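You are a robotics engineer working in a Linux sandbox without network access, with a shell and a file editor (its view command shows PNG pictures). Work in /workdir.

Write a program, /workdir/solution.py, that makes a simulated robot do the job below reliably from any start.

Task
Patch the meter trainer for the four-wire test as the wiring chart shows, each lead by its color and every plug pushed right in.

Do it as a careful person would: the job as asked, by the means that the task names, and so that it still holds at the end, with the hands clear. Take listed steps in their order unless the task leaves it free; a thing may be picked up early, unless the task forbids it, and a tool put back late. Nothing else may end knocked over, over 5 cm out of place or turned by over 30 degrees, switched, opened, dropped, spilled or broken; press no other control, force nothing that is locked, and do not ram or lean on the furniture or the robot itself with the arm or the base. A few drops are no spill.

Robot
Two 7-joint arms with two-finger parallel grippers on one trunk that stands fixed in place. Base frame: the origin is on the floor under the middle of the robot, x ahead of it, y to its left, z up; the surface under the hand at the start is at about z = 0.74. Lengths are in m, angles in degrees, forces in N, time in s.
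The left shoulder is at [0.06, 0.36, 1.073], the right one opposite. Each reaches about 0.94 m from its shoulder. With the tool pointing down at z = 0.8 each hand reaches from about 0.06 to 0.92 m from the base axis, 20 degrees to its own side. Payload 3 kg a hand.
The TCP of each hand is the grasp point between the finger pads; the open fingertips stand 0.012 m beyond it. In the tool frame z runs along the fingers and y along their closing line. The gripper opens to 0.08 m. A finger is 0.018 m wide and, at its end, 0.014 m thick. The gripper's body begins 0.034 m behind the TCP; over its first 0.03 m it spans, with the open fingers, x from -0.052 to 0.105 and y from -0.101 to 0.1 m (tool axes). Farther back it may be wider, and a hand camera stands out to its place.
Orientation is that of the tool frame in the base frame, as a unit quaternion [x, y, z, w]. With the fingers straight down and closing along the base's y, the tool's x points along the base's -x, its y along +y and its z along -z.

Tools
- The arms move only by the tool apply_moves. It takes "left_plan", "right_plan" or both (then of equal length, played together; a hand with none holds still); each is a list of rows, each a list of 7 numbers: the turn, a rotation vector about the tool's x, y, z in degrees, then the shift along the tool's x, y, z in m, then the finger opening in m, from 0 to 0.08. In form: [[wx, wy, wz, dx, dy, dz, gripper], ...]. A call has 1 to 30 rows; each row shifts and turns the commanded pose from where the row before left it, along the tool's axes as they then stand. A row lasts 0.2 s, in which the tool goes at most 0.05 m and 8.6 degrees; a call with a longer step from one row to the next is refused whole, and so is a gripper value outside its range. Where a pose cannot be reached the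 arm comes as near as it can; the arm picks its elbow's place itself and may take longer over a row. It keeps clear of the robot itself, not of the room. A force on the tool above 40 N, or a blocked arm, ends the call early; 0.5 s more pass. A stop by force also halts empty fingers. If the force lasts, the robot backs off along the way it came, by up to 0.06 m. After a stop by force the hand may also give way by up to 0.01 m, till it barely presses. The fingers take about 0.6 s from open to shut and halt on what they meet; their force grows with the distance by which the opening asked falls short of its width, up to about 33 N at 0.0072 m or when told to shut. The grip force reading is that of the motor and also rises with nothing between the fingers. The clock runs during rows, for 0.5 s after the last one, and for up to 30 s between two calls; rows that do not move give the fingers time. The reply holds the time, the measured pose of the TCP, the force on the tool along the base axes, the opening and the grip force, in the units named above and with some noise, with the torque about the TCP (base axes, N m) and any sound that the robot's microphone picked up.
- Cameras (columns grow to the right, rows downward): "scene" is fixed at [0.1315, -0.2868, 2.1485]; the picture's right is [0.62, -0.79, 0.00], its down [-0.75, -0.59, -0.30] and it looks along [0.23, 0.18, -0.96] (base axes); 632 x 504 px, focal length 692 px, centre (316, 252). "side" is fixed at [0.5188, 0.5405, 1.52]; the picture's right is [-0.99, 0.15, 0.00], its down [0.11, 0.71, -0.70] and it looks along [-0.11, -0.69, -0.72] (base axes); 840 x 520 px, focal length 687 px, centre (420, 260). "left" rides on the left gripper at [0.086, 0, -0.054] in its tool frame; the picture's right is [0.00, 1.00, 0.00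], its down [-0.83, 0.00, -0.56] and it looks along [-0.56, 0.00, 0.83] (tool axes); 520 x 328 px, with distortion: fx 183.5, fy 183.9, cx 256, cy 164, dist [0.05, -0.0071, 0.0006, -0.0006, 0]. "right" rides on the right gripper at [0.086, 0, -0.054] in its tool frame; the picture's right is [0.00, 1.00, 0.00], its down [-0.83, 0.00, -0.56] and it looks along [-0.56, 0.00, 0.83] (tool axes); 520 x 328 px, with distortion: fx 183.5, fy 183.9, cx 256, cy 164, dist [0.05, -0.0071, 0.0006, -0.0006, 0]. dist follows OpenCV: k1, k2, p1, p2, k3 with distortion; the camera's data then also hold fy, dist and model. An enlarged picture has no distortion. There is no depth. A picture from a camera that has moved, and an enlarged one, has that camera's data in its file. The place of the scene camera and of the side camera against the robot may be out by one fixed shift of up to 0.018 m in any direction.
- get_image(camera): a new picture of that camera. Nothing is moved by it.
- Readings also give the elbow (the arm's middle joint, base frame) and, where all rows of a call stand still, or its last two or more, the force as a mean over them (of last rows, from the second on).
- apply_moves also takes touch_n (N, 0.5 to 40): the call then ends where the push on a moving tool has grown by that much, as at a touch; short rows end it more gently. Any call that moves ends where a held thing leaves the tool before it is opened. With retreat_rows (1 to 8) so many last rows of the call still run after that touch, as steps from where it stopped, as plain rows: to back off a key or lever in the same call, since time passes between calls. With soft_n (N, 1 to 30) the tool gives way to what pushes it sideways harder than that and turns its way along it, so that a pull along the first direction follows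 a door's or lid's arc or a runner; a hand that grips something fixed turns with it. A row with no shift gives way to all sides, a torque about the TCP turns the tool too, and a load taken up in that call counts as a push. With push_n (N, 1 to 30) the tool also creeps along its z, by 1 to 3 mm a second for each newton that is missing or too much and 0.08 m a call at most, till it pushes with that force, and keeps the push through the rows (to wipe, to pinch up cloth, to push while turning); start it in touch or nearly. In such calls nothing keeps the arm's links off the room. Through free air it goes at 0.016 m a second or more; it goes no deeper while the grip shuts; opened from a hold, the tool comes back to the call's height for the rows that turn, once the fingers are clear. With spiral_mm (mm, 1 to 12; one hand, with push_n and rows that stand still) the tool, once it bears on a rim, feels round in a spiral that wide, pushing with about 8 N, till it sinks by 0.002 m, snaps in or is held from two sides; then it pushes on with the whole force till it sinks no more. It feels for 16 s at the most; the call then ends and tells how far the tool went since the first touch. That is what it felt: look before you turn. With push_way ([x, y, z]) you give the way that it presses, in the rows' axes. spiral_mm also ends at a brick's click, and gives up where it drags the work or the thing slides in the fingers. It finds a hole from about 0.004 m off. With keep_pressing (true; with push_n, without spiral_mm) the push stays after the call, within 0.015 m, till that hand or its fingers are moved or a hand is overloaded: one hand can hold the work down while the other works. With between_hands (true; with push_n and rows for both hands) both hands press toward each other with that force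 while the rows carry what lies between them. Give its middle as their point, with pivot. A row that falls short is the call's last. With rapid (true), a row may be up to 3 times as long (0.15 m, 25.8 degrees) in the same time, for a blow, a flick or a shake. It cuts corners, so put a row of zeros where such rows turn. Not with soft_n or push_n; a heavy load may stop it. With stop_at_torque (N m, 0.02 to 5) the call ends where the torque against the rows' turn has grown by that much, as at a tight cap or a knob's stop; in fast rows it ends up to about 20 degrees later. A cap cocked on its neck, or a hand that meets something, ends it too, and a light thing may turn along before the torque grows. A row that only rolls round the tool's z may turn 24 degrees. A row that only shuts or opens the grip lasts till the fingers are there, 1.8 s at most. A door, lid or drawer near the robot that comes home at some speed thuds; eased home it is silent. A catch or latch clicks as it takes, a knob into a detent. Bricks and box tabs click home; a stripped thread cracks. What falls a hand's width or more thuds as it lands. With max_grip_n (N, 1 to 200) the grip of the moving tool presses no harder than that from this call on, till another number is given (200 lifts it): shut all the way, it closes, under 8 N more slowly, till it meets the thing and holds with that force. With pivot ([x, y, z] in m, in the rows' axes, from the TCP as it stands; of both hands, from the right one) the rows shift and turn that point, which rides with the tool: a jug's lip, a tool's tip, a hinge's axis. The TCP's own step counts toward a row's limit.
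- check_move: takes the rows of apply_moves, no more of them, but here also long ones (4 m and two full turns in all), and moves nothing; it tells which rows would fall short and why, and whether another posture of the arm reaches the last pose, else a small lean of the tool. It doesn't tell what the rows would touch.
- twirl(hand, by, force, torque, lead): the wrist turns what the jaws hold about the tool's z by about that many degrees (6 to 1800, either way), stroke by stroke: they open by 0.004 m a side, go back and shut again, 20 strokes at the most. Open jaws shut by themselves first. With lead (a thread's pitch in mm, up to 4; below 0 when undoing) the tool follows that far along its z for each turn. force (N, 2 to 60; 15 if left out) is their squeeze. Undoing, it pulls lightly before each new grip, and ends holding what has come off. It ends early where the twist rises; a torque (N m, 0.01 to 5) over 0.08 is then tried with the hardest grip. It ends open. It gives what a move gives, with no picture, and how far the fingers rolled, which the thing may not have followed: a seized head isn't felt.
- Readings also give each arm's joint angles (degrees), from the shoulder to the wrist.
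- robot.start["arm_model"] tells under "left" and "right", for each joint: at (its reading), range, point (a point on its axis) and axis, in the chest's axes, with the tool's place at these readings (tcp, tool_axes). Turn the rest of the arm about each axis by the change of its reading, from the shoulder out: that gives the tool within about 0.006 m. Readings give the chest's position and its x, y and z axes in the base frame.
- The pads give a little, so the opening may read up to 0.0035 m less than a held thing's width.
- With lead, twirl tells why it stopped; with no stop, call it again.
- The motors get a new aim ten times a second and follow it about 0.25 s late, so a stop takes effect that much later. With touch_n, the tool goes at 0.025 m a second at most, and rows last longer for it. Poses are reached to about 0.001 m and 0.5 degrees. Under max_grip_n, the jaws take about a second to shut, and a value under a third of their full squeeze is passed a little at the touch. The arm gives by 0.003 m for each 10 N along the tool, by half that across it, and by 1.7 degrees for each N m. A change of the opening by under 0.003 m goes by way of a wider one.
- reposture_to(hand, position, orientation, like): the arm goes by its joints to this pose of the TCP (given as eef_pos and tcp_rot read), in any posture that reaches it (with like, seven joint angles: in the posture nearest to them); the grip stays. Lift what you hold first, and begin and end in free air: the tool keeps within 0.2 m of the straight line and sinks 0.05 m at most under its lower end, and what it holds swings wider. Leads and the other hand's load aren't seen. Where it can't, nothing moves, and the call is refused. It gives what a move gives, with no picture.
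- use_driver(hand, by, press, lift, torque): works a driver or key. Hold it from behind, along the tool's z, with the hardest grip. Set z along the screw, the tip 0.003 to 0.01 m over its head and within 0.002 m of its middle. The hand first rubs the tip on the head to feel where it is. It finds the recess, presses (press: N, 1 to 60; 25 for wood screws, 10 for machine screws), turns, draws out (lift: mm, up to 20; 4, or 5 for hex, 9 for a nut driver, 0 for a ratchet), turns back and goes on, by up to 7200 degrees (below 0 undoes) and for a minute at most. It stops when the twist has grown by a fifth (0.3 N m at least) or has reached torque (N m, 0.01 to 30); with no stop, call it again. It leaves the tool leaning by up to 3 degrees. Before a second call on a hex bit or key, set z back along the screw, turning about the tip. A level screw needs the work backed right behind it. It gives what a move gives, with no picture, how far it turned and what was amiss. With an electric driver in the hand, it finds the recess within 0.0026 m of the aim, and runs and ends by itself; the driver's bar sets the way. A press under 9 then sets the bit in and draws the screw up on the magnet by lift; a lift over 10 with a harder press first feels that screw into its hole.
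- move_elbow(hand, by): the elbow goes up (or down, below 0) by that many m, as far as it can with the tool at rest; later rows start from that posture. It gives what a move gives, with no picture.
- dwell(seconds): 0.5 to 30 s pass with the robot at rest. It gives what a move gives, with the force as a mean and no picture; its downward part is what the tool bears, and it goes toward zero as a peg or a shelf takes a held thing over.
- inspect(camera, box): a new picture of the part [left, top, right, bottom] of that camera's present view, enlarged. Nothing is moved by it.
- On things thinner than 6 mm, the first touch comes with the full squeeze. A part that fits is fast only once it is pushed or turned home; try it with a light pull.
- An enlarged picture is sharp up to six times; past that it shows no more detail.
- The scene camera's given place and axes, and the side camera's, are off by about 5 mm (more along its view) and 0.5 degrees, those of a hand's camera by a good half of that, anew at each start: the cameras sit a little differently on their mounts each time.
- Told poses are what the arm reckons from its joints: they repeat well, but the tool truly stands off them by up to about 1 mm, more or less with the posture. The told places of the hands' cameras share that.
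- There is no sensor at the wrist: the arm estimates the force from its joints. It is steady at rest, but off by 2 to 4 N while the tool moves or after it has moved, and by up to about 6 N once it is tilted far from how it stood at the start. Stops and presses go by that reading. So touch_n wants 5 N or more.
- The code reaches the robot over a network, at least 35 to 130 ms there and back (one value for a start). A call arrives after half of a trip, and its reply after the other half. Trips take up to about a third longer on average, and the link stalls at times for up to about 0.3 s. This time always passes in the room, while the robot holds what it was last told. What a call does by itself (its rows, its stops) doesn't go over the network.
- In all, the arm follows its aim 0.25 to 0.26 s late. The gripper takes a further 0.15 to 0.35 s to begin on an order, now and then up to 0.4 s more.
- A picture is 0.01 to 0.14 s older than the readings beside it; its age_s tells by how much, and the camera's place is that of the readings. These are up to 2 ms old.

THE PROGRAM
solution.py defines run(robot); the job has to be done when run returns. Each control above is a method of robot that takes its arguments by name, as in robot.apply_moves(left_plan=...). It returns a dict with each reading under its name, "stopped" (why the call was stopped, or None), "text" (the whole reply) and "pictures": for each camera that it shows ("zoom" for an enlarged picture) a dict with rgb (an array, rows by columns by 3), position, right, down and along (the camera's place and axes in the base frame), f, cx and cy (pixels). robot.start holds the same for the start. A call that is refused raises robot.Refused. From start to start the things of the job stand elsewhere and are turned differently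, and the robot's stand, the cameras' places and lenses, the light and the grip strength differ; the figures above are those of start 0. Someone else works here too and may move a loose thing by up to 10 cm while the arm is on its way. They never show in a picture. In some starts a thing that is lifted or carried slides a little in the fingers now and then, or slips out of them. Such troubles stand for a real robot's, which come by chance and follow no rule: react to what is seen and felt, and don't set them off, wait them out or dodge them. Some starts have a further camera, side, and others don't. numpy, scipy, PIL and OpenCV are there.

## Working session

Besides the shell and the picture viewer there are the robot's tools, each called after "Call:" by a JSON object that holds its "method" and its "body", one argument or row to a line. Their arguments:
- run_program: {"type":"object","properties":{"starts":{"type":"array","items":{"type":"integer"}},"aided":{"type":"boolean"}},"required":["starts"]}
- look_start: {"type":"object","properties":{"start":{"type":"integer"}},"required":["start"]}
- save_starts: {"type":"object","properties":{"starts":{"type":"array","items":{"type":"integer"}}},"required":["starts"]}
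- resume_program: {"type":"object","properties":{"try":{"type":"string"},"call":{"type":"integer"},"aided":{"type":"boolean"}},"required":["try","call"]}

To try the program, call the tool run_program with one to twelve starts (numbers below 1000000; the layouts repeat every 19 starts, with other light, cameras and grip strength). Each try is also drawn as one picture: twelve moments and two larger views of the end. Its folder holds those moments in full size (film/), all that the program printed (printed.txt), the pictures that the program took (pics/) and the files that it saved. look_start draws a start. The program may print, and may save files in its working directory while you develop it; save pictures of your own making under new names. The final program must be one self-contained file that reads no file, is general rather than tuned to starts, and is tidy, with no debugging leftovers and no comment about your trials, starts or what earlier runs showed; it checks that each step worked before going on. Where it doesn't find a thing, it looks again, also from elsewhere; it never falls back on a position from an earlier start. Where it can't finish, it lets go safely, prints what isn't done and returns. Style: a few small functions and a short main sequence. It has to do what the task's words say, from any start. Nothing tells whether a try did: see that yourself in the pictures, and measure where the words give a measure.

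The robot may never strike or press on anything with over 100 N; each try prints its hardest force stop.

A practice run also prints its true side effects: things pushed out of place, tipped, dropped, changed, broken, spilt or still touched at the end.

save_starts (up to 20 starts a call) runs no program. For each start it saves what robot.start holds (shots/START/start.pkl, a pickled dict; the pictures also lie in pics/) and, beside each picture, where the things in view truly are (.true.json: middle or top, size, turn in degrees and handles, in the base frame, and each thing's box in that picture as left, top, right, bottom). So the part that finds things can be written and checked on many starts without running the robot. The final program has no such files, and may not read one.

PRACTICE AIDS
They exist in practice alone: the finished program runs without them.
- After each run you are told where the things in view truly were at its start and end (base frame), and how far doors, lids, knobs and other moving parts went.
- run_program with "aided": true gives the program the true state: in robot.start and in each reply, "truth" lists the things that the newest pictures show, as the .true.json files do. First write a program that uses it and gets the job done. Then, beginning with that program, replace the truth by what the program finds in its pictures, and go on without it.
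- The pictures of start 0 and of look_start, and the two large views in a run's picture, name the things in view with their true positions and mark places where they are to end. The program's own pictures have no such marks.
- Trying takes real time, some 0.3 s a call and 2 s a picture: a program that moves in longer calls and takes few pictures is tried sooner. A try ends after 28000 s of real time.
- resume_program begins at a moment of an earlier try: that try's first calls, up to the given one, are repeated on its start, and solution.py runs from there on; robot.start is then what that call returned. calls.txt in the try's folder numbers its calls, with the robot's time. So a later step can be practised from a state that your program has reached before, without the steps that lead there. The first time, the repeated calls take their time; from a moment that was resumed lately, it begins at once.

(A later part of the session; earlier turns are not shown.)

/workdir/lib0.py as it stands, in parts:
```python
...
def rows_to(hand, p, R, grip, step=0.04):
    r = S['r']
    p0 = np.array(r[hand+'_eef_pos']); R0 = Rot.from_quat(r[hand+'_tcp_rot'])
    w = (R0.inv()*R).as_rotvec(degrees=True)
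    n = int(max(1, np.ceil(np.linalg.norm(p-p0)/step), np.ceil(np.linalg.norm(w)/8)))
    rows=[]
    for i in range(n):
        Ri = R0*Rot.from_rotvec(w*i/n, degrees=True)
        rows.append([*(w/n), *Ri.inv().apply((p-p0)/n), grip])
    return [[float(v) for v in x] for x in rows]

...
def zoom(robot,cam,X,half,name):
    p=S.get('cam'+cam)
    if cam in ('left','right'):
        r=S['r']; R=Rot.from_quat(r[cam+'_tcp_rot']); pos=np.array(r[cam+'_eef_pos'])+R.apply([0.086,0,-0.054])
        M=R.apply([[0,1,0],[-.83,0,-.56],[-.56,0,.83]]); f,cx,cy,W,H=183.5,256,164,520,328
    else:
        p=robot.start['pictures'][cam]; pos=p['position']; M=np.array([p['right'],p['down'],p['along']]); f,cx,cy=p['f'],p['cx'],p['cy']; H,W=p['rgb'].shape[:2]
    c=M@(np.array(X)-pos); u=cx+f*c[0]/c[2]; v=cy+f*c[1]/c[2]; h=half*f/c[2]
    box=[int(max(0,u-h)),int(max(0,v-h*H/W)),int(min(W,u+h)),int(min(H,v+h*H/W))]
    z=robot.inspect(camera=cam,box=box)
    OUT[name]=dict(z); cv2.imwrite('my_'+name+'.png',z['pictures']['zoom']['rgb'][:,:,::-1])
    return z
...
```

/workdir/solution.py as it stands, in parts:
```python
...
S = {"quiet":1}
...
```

Call:
{"method": "run_program", "body": {
  "starts": [0,1,2,3,4,5,6,7,8,9],
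  "aided": true
}}

```text
start 0: the program ran to its end; ended at 10 s after 10 calls; force stops 0; side effects: none; picture: runs/007_start0/film.png
truly, at the start (base frame, m): black patch lead middle [0.296, -0.057, 0.742]; black banana plug middle [0.411, -0.001, 0.746], turned -78.0 degrees; black banana plug middle [0.424, -0.06, 0.746], turned -78.0 degrees; red patch lead middle [0.319, -0.266, 0.744]; red banana plug middle [0.432, -0.222, 0.746], turned -86.0 degrees; red banana plug middle [0.45, -0.276, 0.746], turned -81.0 degrees; yellow patch lead middle [0.32, 0.078, 0.742]; yellow banana plug middle [0.436, 0.131, 0.746], turned -79.0 degrees; yellow banana plug middle [0.447, 0.072, 0.746], turned -79.0 degrees; blue patch lead middle [0.422, -0.488, 0.742]; blue banana plug middle [0.519, -0.405, 0.746], turned -63.0 degrees; blue banana plug middle [0.546, -0.459, 0.746], turned -63.0 degrees; green patch lead middle [0.369, -0.176, 0.744]; green banana plug middle [0.479, -0.108, 0.746], turned -70.0 degrees; green banana plug middle [0.495, -0.165, 0.746], turned -77.0 degrees; wiring chart middle [0.85, -0.182, 0.921], turned -103.0 degrees
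truly, at the end (base frame, m): black patch lead middle [0.296, -0.057, 0.742]; black banana plug middle [0.411, -0.001, 0.746], turned -78.0 degrees; black banana plug middle [0.424, -0.06, 0.746], turned -78.0 degrees; red patch lead middle [0.319, -0.266, 0.744]; red banana plug middle [0.432, -0.222, 0.746], turned -86.0 degrees; red banana plug middle [0.45, -0.276, 0.746], turned -81.0 degrees; yellow patch lead middle [0.32, 0.078, 0.742]; yellow banana plug middle [0.436, 0.131, 0.746], turned -79.0 degrees; yellow banana plug middle [0.447, 0.072, 0.746], turned -79.0 degrees; blue patch lead middle [0.422, -0.488, 0.742]; blue banana plug middle [0.519, -0.405, 0.746], turned -63.0 degrees; blue banana plug middle [0.546, -0.459, 0.746], turned -63.0 degrees; green patch lead middle [0.369, -0.176, 0.744]; green banana plug middle [0.479, -0.108, 0.746], turned -70.0 degrees; green banana plug middle [0.495, -0.165, 0.746], turned -77.0 degrees; wiring chart middle [0.85, -0.182, 0.921], turned -103.0 degrees

start 1: the program ran to its end; ended at 10 s after 10 calls; force stops 0; side effects: none; picture: runs/007_start1/film.png
truly, at the start (base frame, m): black patch lead middle [0.442, 0.007, 0.742]; black banana plug middle [0.561, 0.054, 0.746], turned -82.0 degrees; black banana plug middle [0.569, -0.006, 0.746], turned -82.0 degrees; red patch lead middle [0.408, -0.132, 0.743]; red banana plug middle [0.527, -0.179, 0.746], turned -126.0 degrees; red banana plug middle [0.492, -0.227, 0.746], turned -126.0 degrees; yellow patch lead middle [0.441, 0.216, 0.742]; yellow banana plug middle [0.558, 0.165, 0.746], turned -127.0 degrees; yellow banana plug middle [0.522, 0.117, 0.746], turned -127.0 degrees; blue patch lead middle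 [0.435, -0.284, 0.742]; blue banana plug middle [0.561, -0.265, 0.746], turned -95.0 degrees; blue banana plug middle [0.555, -0.325, 0.746], turned -95.0 degrees; green patch lead middle [0.379, -0.073, 0.743]; green banana plug middle [0.505, -0.05, 0.746], turned -93.0 degrees; green banana plug middle [0.501, -0.11, 0.746], turned -94.0 degrees; wiring chart middle [0.905, -0.049, 0.921], turned -79.0 degrees
truly, at the end (base frame, m): black patch lead middle [0.442, 0.007, 0.742]; black banana plug middle [0.561, 0.054, 0.746], turned -82.0 degrees; black banana plug middle [0.569, -0.006, 0.746], turned -82.0 degrees; red patch lead middle [0.408, -0.132, 0.743]; red banana plug middle [0.527, -0.179, 0.746], turned -126.0 degrees; red banana plug middle [0.492, -0.227, 0.746], turned -126.0 degrees; yellow patch lead middle [0.441, 0.216, 0.742]; yellow banana plug middle [0.558, 0.165, 0.746], turned -127.0 degrees; yellow banana plug middle [0.522, 0.117, 0.746], turned -127.0 degrees; blue patch lead middle [0.435, -0.284, 0.742]; blue banana plug middle [0.561, -0.265, 0.746], turned -95.0 degrees; blue banana plug middle [0.555, -0.325, 0.746], turned -95.0 degrees; green patch lead middle [0.379, -0.073, 0.743]; green banana plug middle [0.505, -0.05, 0.746], turned -93.0 degrees; green banana plug middle [0.501, -0.11, 0.746], turned -94.0 degrees

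start 2: the program ran to its end; ended at 9 s after 10 calls; force stops 0; side effects: none; picture: runs/007_start2/film.png
truly, at the start (base frame, m): black patch lead middle [0.48, -0.043, 0.742]; black banana plug middle [0.601, -0.003, 0.746], turned -85.0 degrees; black banana plug middle [0.606, -0.063, 0.746], turned -85.0 degrees; red patch lead middle [0.468, -0.29, 0.744]; red banana plug middle [0.571, -0.214, 0.746], turned -67.0 degrees; red banana plug middle [0.594, -0.27, 0.746], turned -67.0 degrees; yellow patch lead middle [0.441, 0.089, 0.742]; yellow banana plug middle [0.538, 0.172, 0.746], turned -63.0 degrees; yellow banana plug middle [0.565, 0.118, 0.746], turned -63.0 degrees; blue patch lead middle [0.469, -0.303, 0.744]; blue banana plug middle [0.583, -0.357, 0.746], turned -128.0 degrees; blue banana plug middle [0.547, -0.405, 0.746], turned -133.0 degrees; green patch lead middle [0.44, -0.136, 0.742]; green banana plug middle [0.563, -0.102, 0.746], turned -88.0 degrees; green banana plug middle [0.565, -0.162, 0.746], turned -88.0 degrees
truly, at the end (base frame, m): black patch lead middle [0.48, -0.043, 0.742]; black banana plug middle [0.601, -0.003, 0.746], turned -85.0 degrees; black banana plug middle [0.606, -0.063, 0.746], turned -85.0 degrees; red patch lead middle [0.468, -0.29, 0.744]; red banana plug middle [0.571, -0.214, 0.746], turned -67.0 degrees; red banana plug middle [0.594, -0.27, 0.746], turned -67.0 degrees; yellow patch lead middle [0.441, 0.089, 0.742]; yellow banana plug middle [0.538, 0.172, 0.746], turned -63.0 degrees; yellow banana plug middle [0.565, 0.118, 0.746], turned -63.0 degrees; blue patch lead middle [0.469, -0.303, 0.744]; blue banana plug middle [0.547, -0.405, 0.746],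 turned -133.0 degrees; green patch lead middle [0.44, -0.136, 0.742]; green banana plug middle [0.563, -0.102, 0.746], turned -88.0 degrees; green banana plug middle [0.565, -0.162, 0.746], turned -88.0 degrees

start 3: the program ran to its end; ended at 10 s after 10 calls; force stops 0; side effects: none; picture: runs/007_start3/film.png
truly, at the start (base frame, m): black patch lead middle [0.447, -0.005, 0.742]; black banana plug middle [0.558, 0.058, 0.746], turned -73.0 degrees; black banana plug middle [0.575, 0.0, 0.746], turned -74.0 degrees; red patch lead middle [0.435, -0.192, 0.742]; red banana plug middle [0.555, -0.149, 0.746], turned -84.0 degrees; red banana plug middle [0.561, -0.209, 0.746], turned -84.0 degrees; yellow patch lead middle [0.396, 0.157, 0.742]; yellow banana plug middle [0.518, 0.195, 0.746], turned -86.0 degrees; yellow banana plug middle [0.522, 0.135, 0.746], turned -86.0 degrees; blue patch lead middle [0.386, -0.307, 0.742]; blue banana plug middle [0.506, -0.264, 0.746], turned -84.0 degrees; blue banana plug middle [0.513, -0.323, 0.746], turned -84.0 degrees; green patch lead middle [0.448, -0.092, 0.742]; green banana plug middle [0.569, -0.052, 0.746], turned -84.0 degrees; green banana plug middle [0.573, -0.111, 0.746], turned -87.0 degrees; wiring chart middle [0.943, -0.165, 0.921], turned -86.0 degrees
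truly, at the end (base frame, m): black patch lead middle [0.447, -0.005, 0.742]; black banana plug middle [0.558, 0.058, 0.746], turned -73.0 degrees; black banana plug middle [0.575, 0.0, 0.746], turned -74.0 degrees; red patch lead middle [0.435, -0.192, 0.742]; red banana plug middle [0.555, -0.149, 0.746], turned -84.0 degrees; red banana plug middle [0.561, -0.209, 0.746], turned -84.0 degrees; yellow patch lead middle [0.396, 0.157, 0.742]; yellow banana plug middle [0.518, 0.195, 0.746], turned -86.0 degrees; yellow banana plug middle [0.522, 0.135, 0.746], turned -86.0 degrees; blue patch lead middle [0.386, -0.307, 0.742]; blue banana plug middle [0.506, -0.264, 0.746], turned -84.0 degrees; blue banana plug middle [0.513, -0.323, 0.746], turned -84.0 degrees; green patch lead middle [0.448, -0.092, 0.742]; green banana plug middle [0.569, -0.052, 0.746], turned -84.0 degrees; green banana plug middle [0.573, -0.111, 0.746], turned -87.0 degrees

start 4: the program ran to its end; ended at 10 s after 10 calls; force stops 0; side effects: none; picture: runs/007_start4/film.png
truly, at the start (base frame, m): black patch lead middle [0.542, 0.013, 0.742]; black banana plug middle [0.663, 0.055, 0.746], turned -84.0 degrees; black banana plug middle [0.669, -0.005, 0.746], turned -84.0 degrees; red patch lead middle [0.507, -0.181, 0.743]; red banana plug middle [0.627, -0.136, 0.746], turned -83.0 degrees; red banana plug middle [0.634, -0.195, 0.746], turned -83.0 degrees; yellow patch lead middle [0.537, 0.207, 0.742]; yellow banana plug middle [0.66, 0.174, 0.746], turned -119.0 degrees; yellow banana plug middle [0.631, 0.121, 0.746], turned -119.0 degrees; blue patch lead middle [0.547, -0.231, 0.743]; blue banana plug middle [0.667, -0.273, 0.746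], turned -123.0 degrees; blue banana plug middle [0.634, -0.323, 0.746], turned -123.0 degrees; green patch lead middle [0.54, -0.07, 0.742]; green banana plug middle [0.664, -0.038, 0.746], turned -89.0 degrees; green banana plug middle [0.664, -0.098, 0.746], turned -89.0 degrees
truly, at the end (base frame, m): black patch lead middle [0.542, 0.013, 0.742]; black banana plug middle [0.663, 0.055, 0.746], turned -84.0 degrees; black banana plug middle [0.669, -0.005, 0.746], turned -84.0 degrees; red patch lead middle [0.507, -0.181, 0.743]; red banana plug middle [0.627, -0.136, 0.746], turned -83.0 degrees; red banana plug middle [0.634, -0.195, 0.746], turned -83.0 degrees; yellow patch lead middle [0.537, 0.207, 0.742]; yellow banana plug middle [0.66, 0.174, 0.746], turned -119.0 degrees; yellow banana plug middle [0.631, 0.121, 0.746], turned -119.0 degrees; blue patch lead middle [0.547, -0.231, 0.743]; blue banana plug middle [0.667, -0.273, 0.746], turned -123.0 degrees; blue banana plug middle [0.634, -0.323, 0.746], turned -123.0 degrees; green patch lead middle [0.54, -0.07, 0.742]; green banana plug middle [0.664, -0.038, 0.746], turned -89.0 degrees; green banana plug middle [0.664, -0.098, 0.746], turned -89.0 degrees

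start 5: the program ran to its end; ended at 10 s after 10 calls; force stops 0; side effects: none; picture: runs/007_start5/film.png
truly, at the start (base frame, m): black patch lead middle [0.436, -0.049, 0.742]; black banana plug middle [0.537, 0.028, 0.746], turned -66.0 degrees; black banana plug middle [0.561, -0.027, 0.746], turned -66.0 degrees; red patch lead middle [0.403, -0.261, 0.742]; red banana plug middle [0.511, -0.193, 0.746], turned -71.0 degrees; red banana plug middle [0.53, -0.249, 0.746], turned -71.0 degrees; yellow patch lead middle [0.408, 0.074, 0.742]; yellow banana plug middle [0.503, 0.159, 0.746], turned -62.0 degrees; yellow banana plug middle [0.532, 0.106, 0.746], turned -62.0 degrees; blue patch lead middle [0.477, -0.374, 0.742]; blue banana plug middle [0.601, -0.401, 0.746], turned -116.0 degrees; blue banana plug middle [0.575, -0.455, 0.746], turned -116.0 degrees; green patch lead middle [0.494, -0.124, 0.742]; green banana plug middle [0.616, -0.085, 0.746], turned -86.0 degrees; green banana plug middle [0.619, -0.145, 0.746], turned -86.0 degrees
truly, at the end (base frame, m): black patch lead middle [0.436, -0.049, 0.742]; black banana plug middle [0.537, 0.028, 0.746], turned -66.0 degrees; black banana plug middle [0.561, -0.027, 0.746], turned -66.0 degrees; red patch lead middle [0.403, -0.261, 0.742]; red banana plug middle [0.511, -0.193, 0.746], turned -71.0 degrees; red banana plug middle [0.53, -0.249, 0.746], turned -71.0 degrees; yellow patch lead middle [0.408, 0.074, 0.742]; yellow banana plug middle [0.503, 0.159, 0.746], turned -62.0 degrees; yellow banana plug middle [0.532, 0.106, 0.746], turned -62.0 degrees; blue patch lead middle [0.477, -0.374, 0.742]; blue banana plug middle [0.601, -0.401, 0.746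], turned -116.0 degrees; blue banana plug middle [0.575, -0.455, 0.746], turned -116.0 degrees; green patch lead middle [0.494, -0.124, 0.742]; green banana plug middle [0.616, -0.085, 0.746], turned -86.0 degrees; green banana plug middle [0.619, -0.145, 0.746], turned -86.0 degrees

start 6: the program ran to its end; ended at 10 s after 10 calls; force stops 0; side effects: none; picture: runs/007_start6/film.png
truly, at the start (base frame, m): black patch lead middle [0.343, -0.025, 0.744]; black banana plug middle [0.444, 0.06, 0.746], turned -66.0 degrees; black banana plug middle [0.463, 0.001, 0.746], turned -60.0 degrees; red patch lead middle [0.359, -0.268, 0.743]; red banana plug middle [0.467, -0.193, 0.746], turned -64.0 degrees; red banana plug middle [0.478, -0.246, 0.746], turned -67.0 degrees; yellow patch lead middle [0.368, 0.216, 0.742]; yellow banana plug middle [0.493, 0.241, 0.746], turned -93.0 degrees; yellow banana plug middle [0.49, 0.181, 0.746], turned -93.0 degrees; blue patch lead middle [0.37, -0.344, 0.743]; blue banana plug middle [0.494, -0.322, 0.746], turned -90.0 degrees; blue banana plug middle [0.493, -0.38, 0.746], turned -92.0 degrees; green patch lead middle [0.348, -0.092, 0.742]; green banana plug middle [0.473, -0.079, 0.746], turned -91.0 degrees; green banana plug middle [0.468, -0.138, 0.746], turned -98.0 degrees; wiring chart middle [0.829, -0.075, 0.921], turned -95.0 degrees
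truly, at the end (base frame, m): black patch lead middle [0.343, -0.025, 0.744]; black banana plug middle [0.444, 0.06, 0.746], turned -66.0 degrees; black banana plug middle [0.463, 0.001, 0.746], turned -60.0 degrees; red patch lead middle [0.359, -0.268, 0.743]; red banana plug middle [0.467, -0.193, 0.746], turned -64.0 degrees; red banana plug middle [0.478, -0.246, 0.746], turned -67.0 degrees; yellow patch lead middle [0.368, 0.216, 0.742]; yellow banana plug middle [0.493, 0.241, 0.746], turned -93.0 degrees; yellow banana plug middle [0.49, 0.181, 0.746], turned -93.0 degrees; blue patch lead middle [0.37, -0.344, 0.743]; blue banana plug middle [0.494, -0.322, 0.746], turned -90.0 degrees; blue banana plug middle [0.493, -0.38, 0.746], turned -92.0 degrees; green patch lead middle [0.348, -0.092, 0.742]; green banana plug middle [0.473, -0.079, 0.746], turned -91.0 degrees; green banana plug middle [0.468, -0.138, 0.746], turned -98.0 degrees

start 7: the program ran to its end; ended at 11 s after 10 calls; force stops 0; side effects: none; picture: runs/007_start7/film.png
truly, at the start (base frame, m): black patch lead middle [0.569, 0.17, 0.742]; black banana plug middle [0.696, 0.185, 0.746], turned -97.0 degrees; black banana plug middle [0.689, 0.125, 0.746], turned -97.0 degrees; red patch lead middle [0.545, -0.159, 0.742]; red banana plug middle [0.652, -0.091, 0.746], turned -71.0 degrees; red banana plug middle [0.672, -0.147, 0.746], turned -71.0 degrees; yellow patch lead middle [0.563, 0.299, 0.742]; yellow banana plug middle [0.686, 0.331, 0.746], turned -89.0 degrees; yellow banana plug middle [0.687, 0.27, 0.746], turned -89.0 degrees; blue patch lead middle [0.51, -0.278, 0.742]; blue banana plug middle [0.6, -0.188, 0.746], turned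 -59.0 degrees; blue banana plug middle [0.631, -0.239, 0.746], turned -59.0 degrees; green patch lead middle [0.562, 0.024, 0.742]; green banana plug middle [0.69, 0.022, 0.746], turned -104.0 degrees; green banana plug middle [0.675, -0.036, 0.746], turned -104.0 degrees
truly, at the end (base frame, m): black patch lead middle [0.569, 0.17, 0.742]; black banana plug middle [0.696, 0.185, 0.746], turned -97.0 degrees; black banana plug middle [0.689, 0.125, 0.746], turned -97.0 degrees; red patch lead middle [0.545, -0.159, 0.742]; red banana plug middle [0.652, -0.091, 0.746], turned -71.0 degrees; red banana plug middle [0.672, -0.147, 0.746], turned -71.0 degrees; yellow patch lead middle [0.563, 0.299, 0.742]; yellow banana plug middle [0.686, 0.331, 0.746], turned -89.0 degrees; yellow banana plug middle [0.687, 0.27, 0.746], turned -89.0 degrees; blue patch lead middle [0.51, -0.278, 0.742]; blue banana plug middle [0.6, -0.188, 0.746], turned -59.0 degrees; blue banana plug middle [0.631, -0.239, 0.746], turned -59.0 degrees; green patch lead middle [0.562, 0.024, 0.742]; green banana plug middle [0.69, 0.022, 0.746], turned -104.0 degrees; green banana plug middle [0.675, -0.036, 0.746], turned -104.0 degrees

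start 8: the program ran to its end; ended at 10 s after 10 calls; force stops 0; side effects: none; picture: runs/007_start8/film.png
truly, at the start (base frame, m): black patch lead middle [0.414, 0.114, 0.742]; black banana plug middle [0.538, 0.146, 0.746], turned -89.0 degrees; black banana plug middle [0.538, 0.086, 0.746], turned -89.0 degrees; red patch lead middle [0.375, -0.029, 0.743]; red banana plug middle [0.497, 0.007, 0.746], turned -88.0 degrees; red banana plug middle [0.5, -0.054, 0.746], turned -87.0 degrees; yellow patch lead middle [0.428, 0.324, 0.742]; yellow banana plug middle [0.548, 0.283, 0.746], turned -123.0 degrees; yellow banana plug middle [0.516, 0.232, 0.746], turned -123.0 degrees; blue patch lead middle [0.427, -0.241, 0.742]; blue banana plug middle [0.526, -0.162, 0.746], turned -65.0 degrees; blue banana plug middle [0.552, -0.216, 0.746], turned -65.0 degrees; green patch lead middle [0.452, 0.027, 0.742]; green banana plug middle [0.588, 0.053, 0.746], turned -92.0 degrees; green banana plug middle [0.562, -0.007, 0.746], turned -84.0 degrees; wiring chart middle [0.952, 0.077, 0.921], turned -106.0 degrees
truly, at the end (base frame, m): black patch lead middle [0.414, 0.114, 0.742]; black banana plug middle [0.538, 0.146, 0.746], turned -89.0 degrees; black banana plug middle [0.538, 0.086, 0.746], turned -89.0 degrees; red patch lead middle [0.375, -0.029, 0.743]; red banana plug middle [0.497, 0.007, 0.746], turned -88.0 degrees; red banana plug middle [0.5, -0.054, 0.746], turned -87.0 degrees; yellow patch lead middle [0.428, 0.324, 0.742]; yellow banana plug middle [0.548, 0.283, 0.746], turned -123.0 degrees; yellow banana plug middle [0.516, 0.232, 0.746], turned -123.0 degrees; blue patch lead middle [0.427, -0.241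, 0.742]; blue banana plug middle [0.526, -0.162, 0.746], turned -65.0 degrees; blue banana plug middle [0.552, -0.216, 0.746], turned -65.0 degrees; green patch lead middle [0.452, 0.027, 0.742]; green banana plug middle [0.588, 0.053, 0.746], turned -92.0 degrees; green banana plug middle [0.562, -0.007, 0.746], turned -84.0 degrees

start 9: the program ran to its end; ended at 11 s after 10 calls; force stops 0; side effects: none; picture: runs/007_start9/film.png
truly, at the start (base frame, m): black patch lead middle [0.529, 0.057, 0.742]; black banana plug middle [0.652, 0.087, 0.746], turned -90.0 degrees; black banana plug middle [0.653, 0.027, 0.746], turned -90.0 degrees; red patch lead middle [0.483, -0.037, 0.742]; red banana plug middle [0.607, -0.06, 0.746], turned -108.0 degrees; red banana plug middle [0.585, -0.115, 0.746], turned -114.0 degrees; yellow patch lead middle [0.54, 0.232, 0.742]; yellow banana plug middle [0.663, 0.201, 0.746], turned -118.0 degrees; yellow banana plug middle [0.635, 0.148, 0.746], turned -118.0 degrees; blue patch lead middle [0.543, -0.222, 0.742]; blue banana plug middle [0.667, -0.192, 0.746], turned -90.0 degrees; blue banana plug middle [0.667, -0.252, 0.746], turned -90.0 degrees; green patch lead middle [0.518, 0.027, 0.744]; green banana plug middle [0.642, 0.055, 0.746], turned -90.0 degrees; green banana plug middle [0.641, -0.005, 0.746], turned -91.0 degrees
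truly, at the end (base frame, m): black patch lead middle [0.529, 0.057, 0.742]; black banana plug middle [0.652, 0.087, 0.746], turned -90.0 degrees; black banana plug middle [0.653, 0.027, 0.746], turned -90.0 degrees; red patch lead middle [0.483, -0.037, 0.742]; red banana plug middle [0.607, -0.06, 0.746], turned -108.0 degrees; red banana plug middle [0.585, -0.115, 0.746], turned -114.0 degrees; yellow patch lead middle [0.54, 0.232, 0.742]; yellow banana plug middle [0.663, 0.201, 0.746], turned -118.0 degrees; yellow banana plug middle [0.635, 0.148, 0.746], turned -118.0 degrees; blue patch lead middle [0.543, -0.222, 0.742]; blue banana plug middle [0.667, -0.192, 0.746], turned -90.0 degrees; blue banana plug middle [0.667, -0.252, 0.746], turned -90.0 degrees; green patch lead middle [0.518, 0.027, 0.744]; green banana plug middle [0.642, 0.055, 0.746], turned -90.0 degrees; green banana plug middle [0.641, -0.005, 0.746], turned -91.0 degrees
```

```bash
cd /workdir; python3 - <<'EOF'
import pickle, cv2, numpy as np
ims=[]
for i in (1,4,7):
    D=pickle.load(open(f'runs/007_start{i}/survey.pkl','rb'))
    row=[D['left']['full']['pictures']['left']['rgb'][:327],D['right']['zoom']['pictures']['zoom']['rgb'],D['left2']['zoom']['pictures']['zoom']['rgb']]
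    ims.append(np.hstack([cv2.resize(r[::-1,::-1,::-1],(520,327)) for r in row]))
cv2.imwrite('tmp/a.png',np.vstack(ims))
EOF
```

```text
(no output)
```

View /workdir/tmp/a.png

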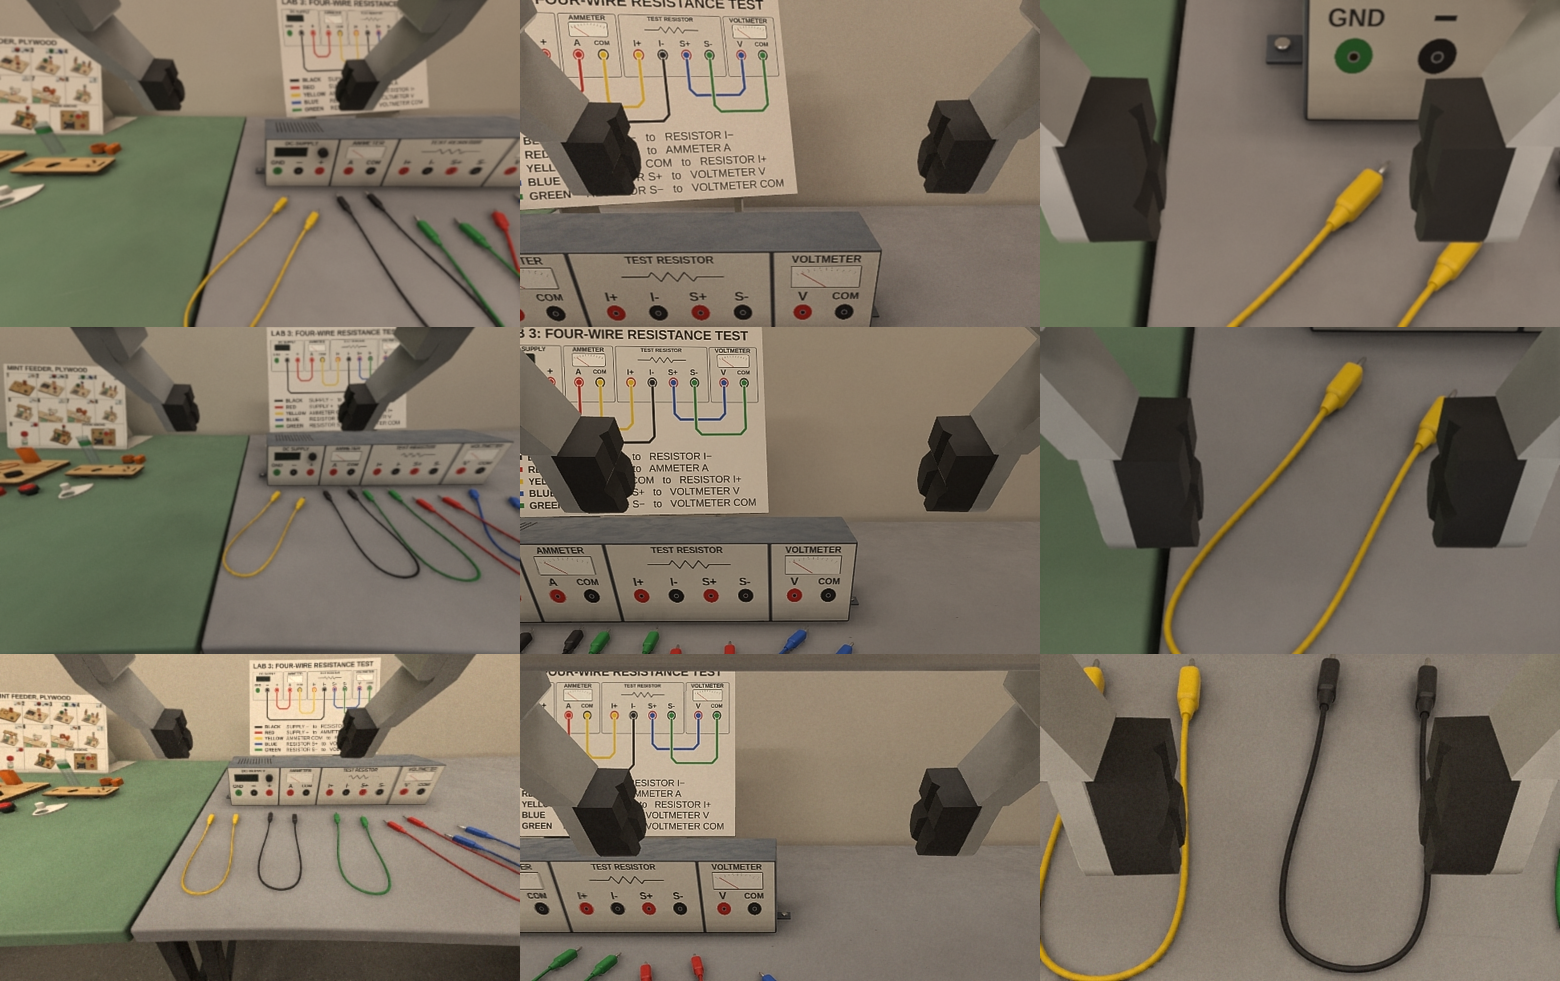

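```bash
cd /workdir; cat > vis.py <<'EOF'
import cv2
import numpy as np
from scipy.optimize import least_squares
from scipy.spatial.transform import Rotation as Rot

class View:
    """A hand camera's picture, with the camera's place corrected for how it sits on its mount."""

    def __init__(self, pic, seat=np.zeros(6)):
        self.pic = pic
        self.rgb = pic["rgb"].astype(np.float32)
        axes = np.array([pic["right"], pic["down"], pic["along"]])
        self.at = pic["position"] + seat[:3] @ axes
        self.axes = Rot.from_rotvec(seat[3:]).as_matrix() @ axes

    def pixels(self, points):
        pic, c = self.pic, (points - self.at) @ self.axes.T
        x, y = np.moveaxis(c[..., :2] / np.maximum(c[..., 2:], 1e-3), -1, 0)
        k1, k2, p1, p2 = pic.get("dist", np.zeros(4))[:4]
        r = np.minimum(x * x + y * y, 4.0)
        k = 1 + k1 * r + k2 * r * r
        u = x * k + 2 * p1 * x * y + p2 * (r + 2 * x * x)
        v = y * k + 2 * p2 * x * y + p1 * (r + 2 * y * y)
        return np.stack([pic["cx"] + pic["f"] * u, pic["cy"] + pic.get("fy", pic["f"]) * v], -1) - 0.5


def sample(image, pixels):
    """The image at a 2-d array of pixels; NaN outside of it."""
    return cv2.remap(image, np.clip(pixels, -9, 9999).astype(np.float32), None, cv2.INTER_LINEAR, borderValue=(np.nan,) * 3)


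def outline(pixels, count):
    """Evenly spread points on the convex outline of some pixels, and the outward normals there."""
    hull = cv2.convexHull(pixels.astype(np.float32))[:, 0].astype(float)
    side = np.roll(hull, -1, 0) - hull
    length = np.linalg.norm(side, axis=1)
    ends = np.cumsum(length)
    s = (np.arange(count) + 0.5) / count * ends[-1]
    i = np.searchsorted(ends, s)
    way = side[i] / length[i, None]
    return hull[i] + way * (s - ends[i] + length[i])[:, None], way[:, ::-1] * [1, -1]


def edges(image, part, reach, contrast, count):
    on, normal = outline(part, count)
    steps = np.arange(-np.ceil(reach) - 2, np.ceil(reach) + 2.1, 0.5)
    line = on[:, None] + steps[:, None] * normal[:, None]
    profile = sum(sample(image, line + k * normal[:, None, ::-1] * [1, -1]) for k in (-1, 0, 1)) / 3
    drop = np.nan_to_num(profile[:, :-6] - profile[:, 6:])
    best = 1 + np.argmax((drop * (1 - 0.5 * (steps[3:-3] / (reach + 1)) ** 2))[:, 1:-1], 1)
    a, b, c = (drop[np.arange(count), best + k] for k in (-1, 0, 1))
    offset = steps[best + 3] + 0.5 * np.clip((c - a) / np.maximum(2 * (2 * b - a - c), 1e-9), -1, 1)
    ok = b > contrast
    return normal[ok], (np.sum(on * normal, 1) + offset)[ok]


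def fit_outlines(parts, guess, spread, reaches, count=48):
    """Fit convex parts to the edges in pictures."""
    x = guess = np.array(guess, float)
    for reach in reaches:
        found = [edges(image, part, reach, contrast, count) for image, contrast, part in parts(x)]

        def misses(x):
            return np.concatenate([(p[2] @ n.T).max(0) - d for p, (n, d) in zip(parts(x), found)])

        x = least_squares(lambda x: np.r_[misses(x), (x - guess) / spread], x, x_scale=spread,
                          loss="cauchy", f_scale=max(0.7, reach / 4), max_nfev=25).x
    return x, np.sum(np.abs(misses(x)) < 1.2) / (count * len(found))
EOF
cat > tmp/padfit.py <<'EOF'
import sys; sys.path.insert(0,'.')
from vis import *
import pickle
def pad(w,sg,m):
    z0,z1,r,a,b,c,d,y0,xf,xr=m
    P=np.array([(xf,y0,z0),(xf,a,z0),(xr,y0,z0),(xr,b,z0),(xr,y0,z1-r),(xr,c,z1-r),(xr-r*.3,y0,z1-r*.3),(xr-r*.3,d,z1-r*.3),(xr-r,y0,z1),(xr-r,d,z1),(xf,y0,z1-r),(xf+r,y0,z1)])
    P[:,1]=sg*(P[:,1]+w/2); return P
m0=np.array([-.0065,.0115,.003,.0085,.0096,.0085,.0085,0,-.009,.009])
cams=[]
for i in range(10):
    D=pickle.load(open(f'runs/007_start{i}/survey.pkl','rb'))
    for h in ('left','right'):
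        L=[]
        for k in (h,h+'2'):
            r=D[k]['r']; L.append((D[k]['zoom']['pictures']['zoom'],np.array(r[h+'_eef_pos']),Rot.from_quat(r[h+'_tcp_rot']).as_matrix(),r[h+'_width']))
        cams.append(L)
        if i<3: print([np.round((l[0]['position']-l[1])@l[2],4) for l in L])
def parts(L,seat,m):
    out=[]
    for pic,p,R,w in L:
        v=View(pic,seat) if 0 else None
        v=V[id(pic)]; axes=np.array([pic["right"], pic["down"], pic["along"]]); v.at=pic["position"] + seat[:3] @ axes; v.axes=Rot.from_rotvec(seat[3:]).as_matrix() @ axes
        for sg in (1,-1): out.append((v.dark,12,v.pixels(p+pad(w,sg,m)@R.T)))
    return out
V={}
for L in cams:
    for l in L: v=V[id(l[0])]=View(l[0]); v.dark=-np.minimum(v.rgb.max(2),110)
sp=np.r_[[.003]*3,[.005]*3]
m=m0.copy()
for it in range(3):
    seats=[];F=[]
    for L in cams:
        s1,q=fit_outlines(lambda s:parts(L[:1],s,m),np.zeros(6),sp*[1,1,1,.02,.02,1],[25,12,5,3])
        s,q=fit_outlines(lambda s:parts(L,s,m),s1,sp*[1,1,1,.02,.02,1],[8,3])
        seats.append(s); F.append([edges(im,p,3,c,48) for im,c,p in parts(L,s,m)])
        if it==2: print(np.round(s*1000,1),np.round((s1-s)*1000,2)[:3],round(q,2))
    def res(x):
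        mm=x[:10]; S=x[10:].reshape(-1,4); S=np.c_[S[:,:3],np.zeros((len(S),2)),S[:,3]]
        return np.r_[np.concatenate([(p[2]@n.T).max(0)-d for L,s,f in zip(cams,S,F) for p,(n,d) in zip(parts(L,s,mm),f)]),(mm-m0)/np.array([2,.1,2,2,2,2,2,2,2,.1])*1000]
    x=least_squares(res,np.r_[m,np.array(seats)[:,[0,1,2,5]].ravel()],x_scale=.001,loss='cauchy',max_nfev=8).x
    m=x[:10]; print('m',np.round(m*1000,2),'mean',np.round(x[10:].reshape(-1,4).mean(0)*1000,2),np.round(x[10:].reshape(-1,4).std(0)*1000,2))
pickle.dump(seats,open('tmp/seats.pkl','wb'))
ims=[]
for L,s in list(zip(cams,seats))[2:5]:
    P=parts(L,s,m); row=[]
    for k in (0,1):
        im=L[k][0]['rgb'][:,:,::-1].copy()
        for p in P[2*k:2*k+2]:
            for q in outline(p[2],48)[0]: cv2.circle(im,tuple(np.round(q).astype(int)),1,(0,255,255),-1)
        row.append(cv2.resize(im[::-1,::-1],(520,327)))
    ims.append(np.vstack(row))
cv2.imwrite('tmp/a.png',np.hstack(ims))
EOF
time python3 tmp/padfit.py
```

```text
[array([ 0.0855, -0.0007, -0.0546]), array([ 0.0854, -0.0007, -0.055 ])]
[array([ 0.085 , -0.0012, -0.0529]), array([ 0.085 , -0.0011, -0.0534])]
[array([ 0.0865, -0.0006, -0.0548]), array([ 0.0871, -0.0003, -0.0548])]
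[array([ 0.0882, -0.0005, -0.0545]), array([ 0.0879, -0.0005, -0.053 ])]
[array([ 0.0871,  0.0002, -0.0551]), array([ 0.0873,  0.0001, -0.0547])]
[array([ 0.0878,  0.0012, -0.0537]), array([ 0.0873,  0.0015, -0.0531])]
m [-5.84 11.28  2.34  7.84  9.01  8.62  7.36 -0.02 -8.45  9.02] mean [0.09 0.66 1.78 0.39] [2.01 2.05 3.75 3.21]
m [ 1.67 18.75  2.38  7.53  8.63  9.27  8.18 -0.13 -7.53  8.98] mean [ 0.07 -4.14  7.86  0.49] [2.   2.08 3.75 3.53]
[-5.500e+00 -1.000e-01  6.900e+00 -0.000e+00  0.000e+00  1.469e+02] [-0.72 -0.07 -3.67] 0.19
[-2.000e-01  1.000e-01  7.300e+00 -0.000e+00  0.000e+00  1.087e+02] [-2.57  2.09 -0.78] 0.16
[  1.2   0.3  11.7  -0.   -0.  -49.9] [ 2.67  1.6  -1.38] 0.23
[  0.5  -1.5   9.8  -0.   -0.  -10.2] [-0.24 -0.45  0.07] 0.4
[-2.6  2.6  7.2  0.  -0.  -0.2] [-0.02 -0.05 -0.14] 0.16
[-2.4 -0.9 10.3  0.   0.  -2.4] [ 2.31  1.2  -0.98] 0.47
[ 1.2 -6.9  5.5  0.   0.   0.6] [-2.76  1.13 -1.65] 0.39
[ 1.7 -4.8 -0.6  0.  -0.   2.7] [-0.22 -0.31 -0.18] 0.51
[-2.6 -4.4  2.  -0.   0.  88.1] [-0.36  0.17 -0.02] 0.24
[   2.6   -1.3    8.5   -0.    -0.  -102.1] [ 0.98 -0.07 -0.88] 0.21
[ 0.5 -4.9  7.5  0.  -0.   3.2] [0.06 0.35 0.05] 0.56
[   4.4   -0.4    4.2   -0.    -0.  -144.2] [ 0.93 -0.25 -1.31] 0.19
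[-1.9 -6.2  2.4  0.  -0.   1.5] [-0.09 -0.46 -0.26] 0.52
[-0.3 -2.4 11.8  0.   0.  25.6] [-3.79  2.03 -2.48] 0.33
[-1.7 -3.6  8.3 -0.   0.  41.1] [ 1.04  0.65 -1.83] 0.3
[-0.6 -1.   4.   0.  -0.  -6.3] [-0.25 -0.88 -0.03] 0.41
[  1.   -1.8   8.5  -0.   -0.  -60.5] [ 1.98  0.81 -1.39] 0.24
[-0.2 -5.5  5.3  0.  -0.   0.9] [-0.11  0.23 -0.6 ] 0.48
[ 0.8 -4.   5.4 -0.   0.  35.6] [-2.57  1.32 -1.49] 0.31
[ 1.3  0.4 11.   0.  -0.   2.3] [ 0.57 -0.36  0.33] 0.35
m [-4.34 12.69  2.24  7.34  6.99  9.62  7.49 -0.33 -6.83  9.01] mean [-0.13  0.72  1.97  4.33] [ 2.22  2.5   3.37 62.44]
real	0m17.693s
user	0m15.719s
sys	0m0.267s
```

View /workdir/tmp/a.png

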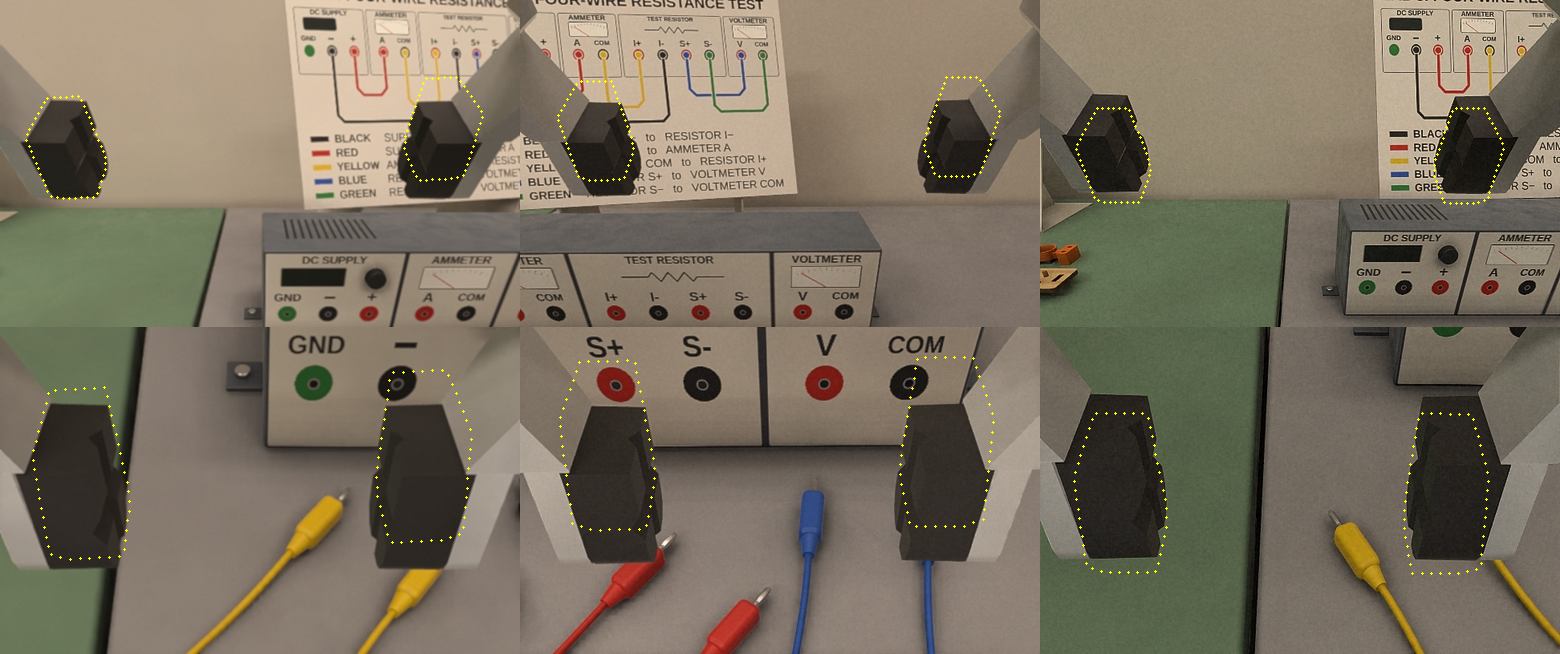

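```bash
cd /workdir; python3 - <<'EOF'
s=open('tmp/padfit.py').read()
s=s.replace("""        L=[]
""","""        L=[]
        st=pickle.load(open(f'shots/{i}/start.pkl','rb')); c=st['pictures'][h]; A0=np.array([c['right'],c['down'],c['along']])
        tc=A0@(np.array(st[h+'_eef_pos'])-c['position']); Rc=A0@Rot.from_quat(st[h+'_tcp_rot']).as_matrix()
""")
s=s.replace("L.append((D[k]['zoom']['pictures']['zoom'],np.array(r[h+'_eef_pos']),Rot.from_quat(r[h+'_tcp_rot']).as_matrix(),r[h+'_width']))",
"c=D[k]['zoom']['pictures']['zoom']; A=np.array([c['right'],c['down'],c['along']]); L.append((c,c['position']+tc@A,A.T@Rc,r[h+'_width']))\n            if i<3: print(np.round(1000*(L[-1][1]-r[h+'_eef_pos']),1),np.round(Rot.from_matrix(L[-1][2].T@Rot.from_quat(r[h+'_tcp_rot']).as_matrix()).as_rotvec(degrees=True),2))")
s=s.replace("        if i<3: print([np.round((l[0]['position']-l[1])@l[2],4) for l in L])\n","")
s=s.replace("mm=x[:10];","mm=x[:10].copy(); mm[[1,9]]=m0[[1,9]];").replace("m=x[:10];","m=x[:10].copy(); m[[1,9]]=m0[[1,9]];")
open('tmp/padfit.py','w').write(s)
EOF
python3 tmp/padfit.py
```

```text
[ 0.1 -0.4 -0.1] [ 0.06  0.06 -0.  ]
[ 0.1 -0.5  0.1] [-0.05 -0.09  0.  ]
[ 0.2  0.  -0.3] [-0.02  0.08 -0.  ]
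[-0.   0.1  0. ] [ 0.05  0.01 -0.05]
[ 0.6 -0.2  0.3] [-0.06 -0.06 -0.  ]
[ 0.1  0.1 -0. ] [-0.08 -0.06 -0.01]
[-0.4  0.3  0.7] [-0.13 -0.04  0.03]
[ 0.2  0.2 -0.7] [-0.13  0.03 -0.04]
[-0.3 -0.3  0.1] [0.07 0.07 0.03]
[-0.5 -0.5 -0.2] [-0.    0.03  0.04]
[-0.4  0.1  0.1] [ 0.06 -0.04 -0.05]
[ 0.2  0.3 -0.4] [-0.06 -0.03 -0.03]
m [-5.57e+00  1.15e+01  2.54e+00  7.83e+00  8.99e+00  8.84e+00  1.79e+00
 -1.00e-02 -8.27e+00  9.00e+00] mean [0.08 0.3  1.75 0.31] [2.06 2.12 3.85 3.38]
m [-5.62 11.5   2.86  7.57  8.7   9.25  2.53 -0.11 -8.03  9.  ] mean [0.07 0.29 1.91 0.32] [2.06 2.13 3.83 3.05]
[ 1.1 -1.2  4.1  0.   0.   1.2] [-0.04  0.01 -0.08] 0.68
[ 4.7  0.8  4.2 -0.   0.   5.4] [-0.02 -0.12 -0.26] 0.6
[-1.7  3.8  8.3 -0.   0.   3.8] [-0.04  0.07 -0.06] 0.65
[ 0.5  2.9  3.4 -0.  -0.  -5.1] [-0.04  0.02 -0.11] 0.65
[-3.   1.5  7.4 -0.  -0.   2.3] [-0.01  0.01  0.01] 0.55
[-2.4  3.2  4.3  0.  -0.   0.3] [ 0.01  0.13 -0.01] 0.65
[ 1.5 -2.9 -0.5 -0.   0.  -4.3] [ 0.05 -0.   -0.03] 0.66
[ 2.   0.  -7.1 -0.  -0.   1.4] [-0.09 -0.06 -0.02] 0.65
[ 2.2 -2.7 -0.6  0.   0.  -0.8] [-0.02  0.04 -0.14] 0.66
[-2.3 -0.1  4.9 -0.  -0.  -2.9] [-0.13 -0.09 -0.13] 0.54
[ 0.5 -0.3  1.5 -0.   0.   6.8] [0.04 0.1  0.02] 0.65
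[-2.8 -1.5  0.5  0.  -0.  -0.1] [-0.    0.18 -0.01] 0.61
[-2.  -1.6 -3.8 -0.  -0.   2.4] [-0.05 -0.1  -0.25] 0.55
[ 0.9  1.7  6.6  0.  -0.  -0.9] [-0.02 -0.06 -0.22] 0.62
[ 0.7 -0.6  3.7 -0.   0.  -5.6] [ 0.06 -0.03 -0.11] 0.66
[-0.4  2.8 -2.1  0.   0.  -3.2] [-0.08 -0.05 -0.06] 0.61
[-1.9  0.6  5.   0.   0.   1.6] [ 0.05  0.   -0.15] 0.65
[-0.4 -1.4 -1.3  0.   0.   2.5] [-0.05 -0.02 -0.16] 0.69
[ 3.  -0.2  0.6 -0.   0.  -0.6] [ 0.08  0.01 -0.11] 0.68
[ 0.7  4.6  4.7 -0.   0.   4.5] [-0.02 -0.06 -0.07] 0.47
m [-5.64 11.5   2.85  7.43  8.5   9.8   6.73 -0.15 -7.4   9.  ] mean [ 0.07 -0.11  1.73  0.27] [2.06 2.12 3.84 3.2 ]
```

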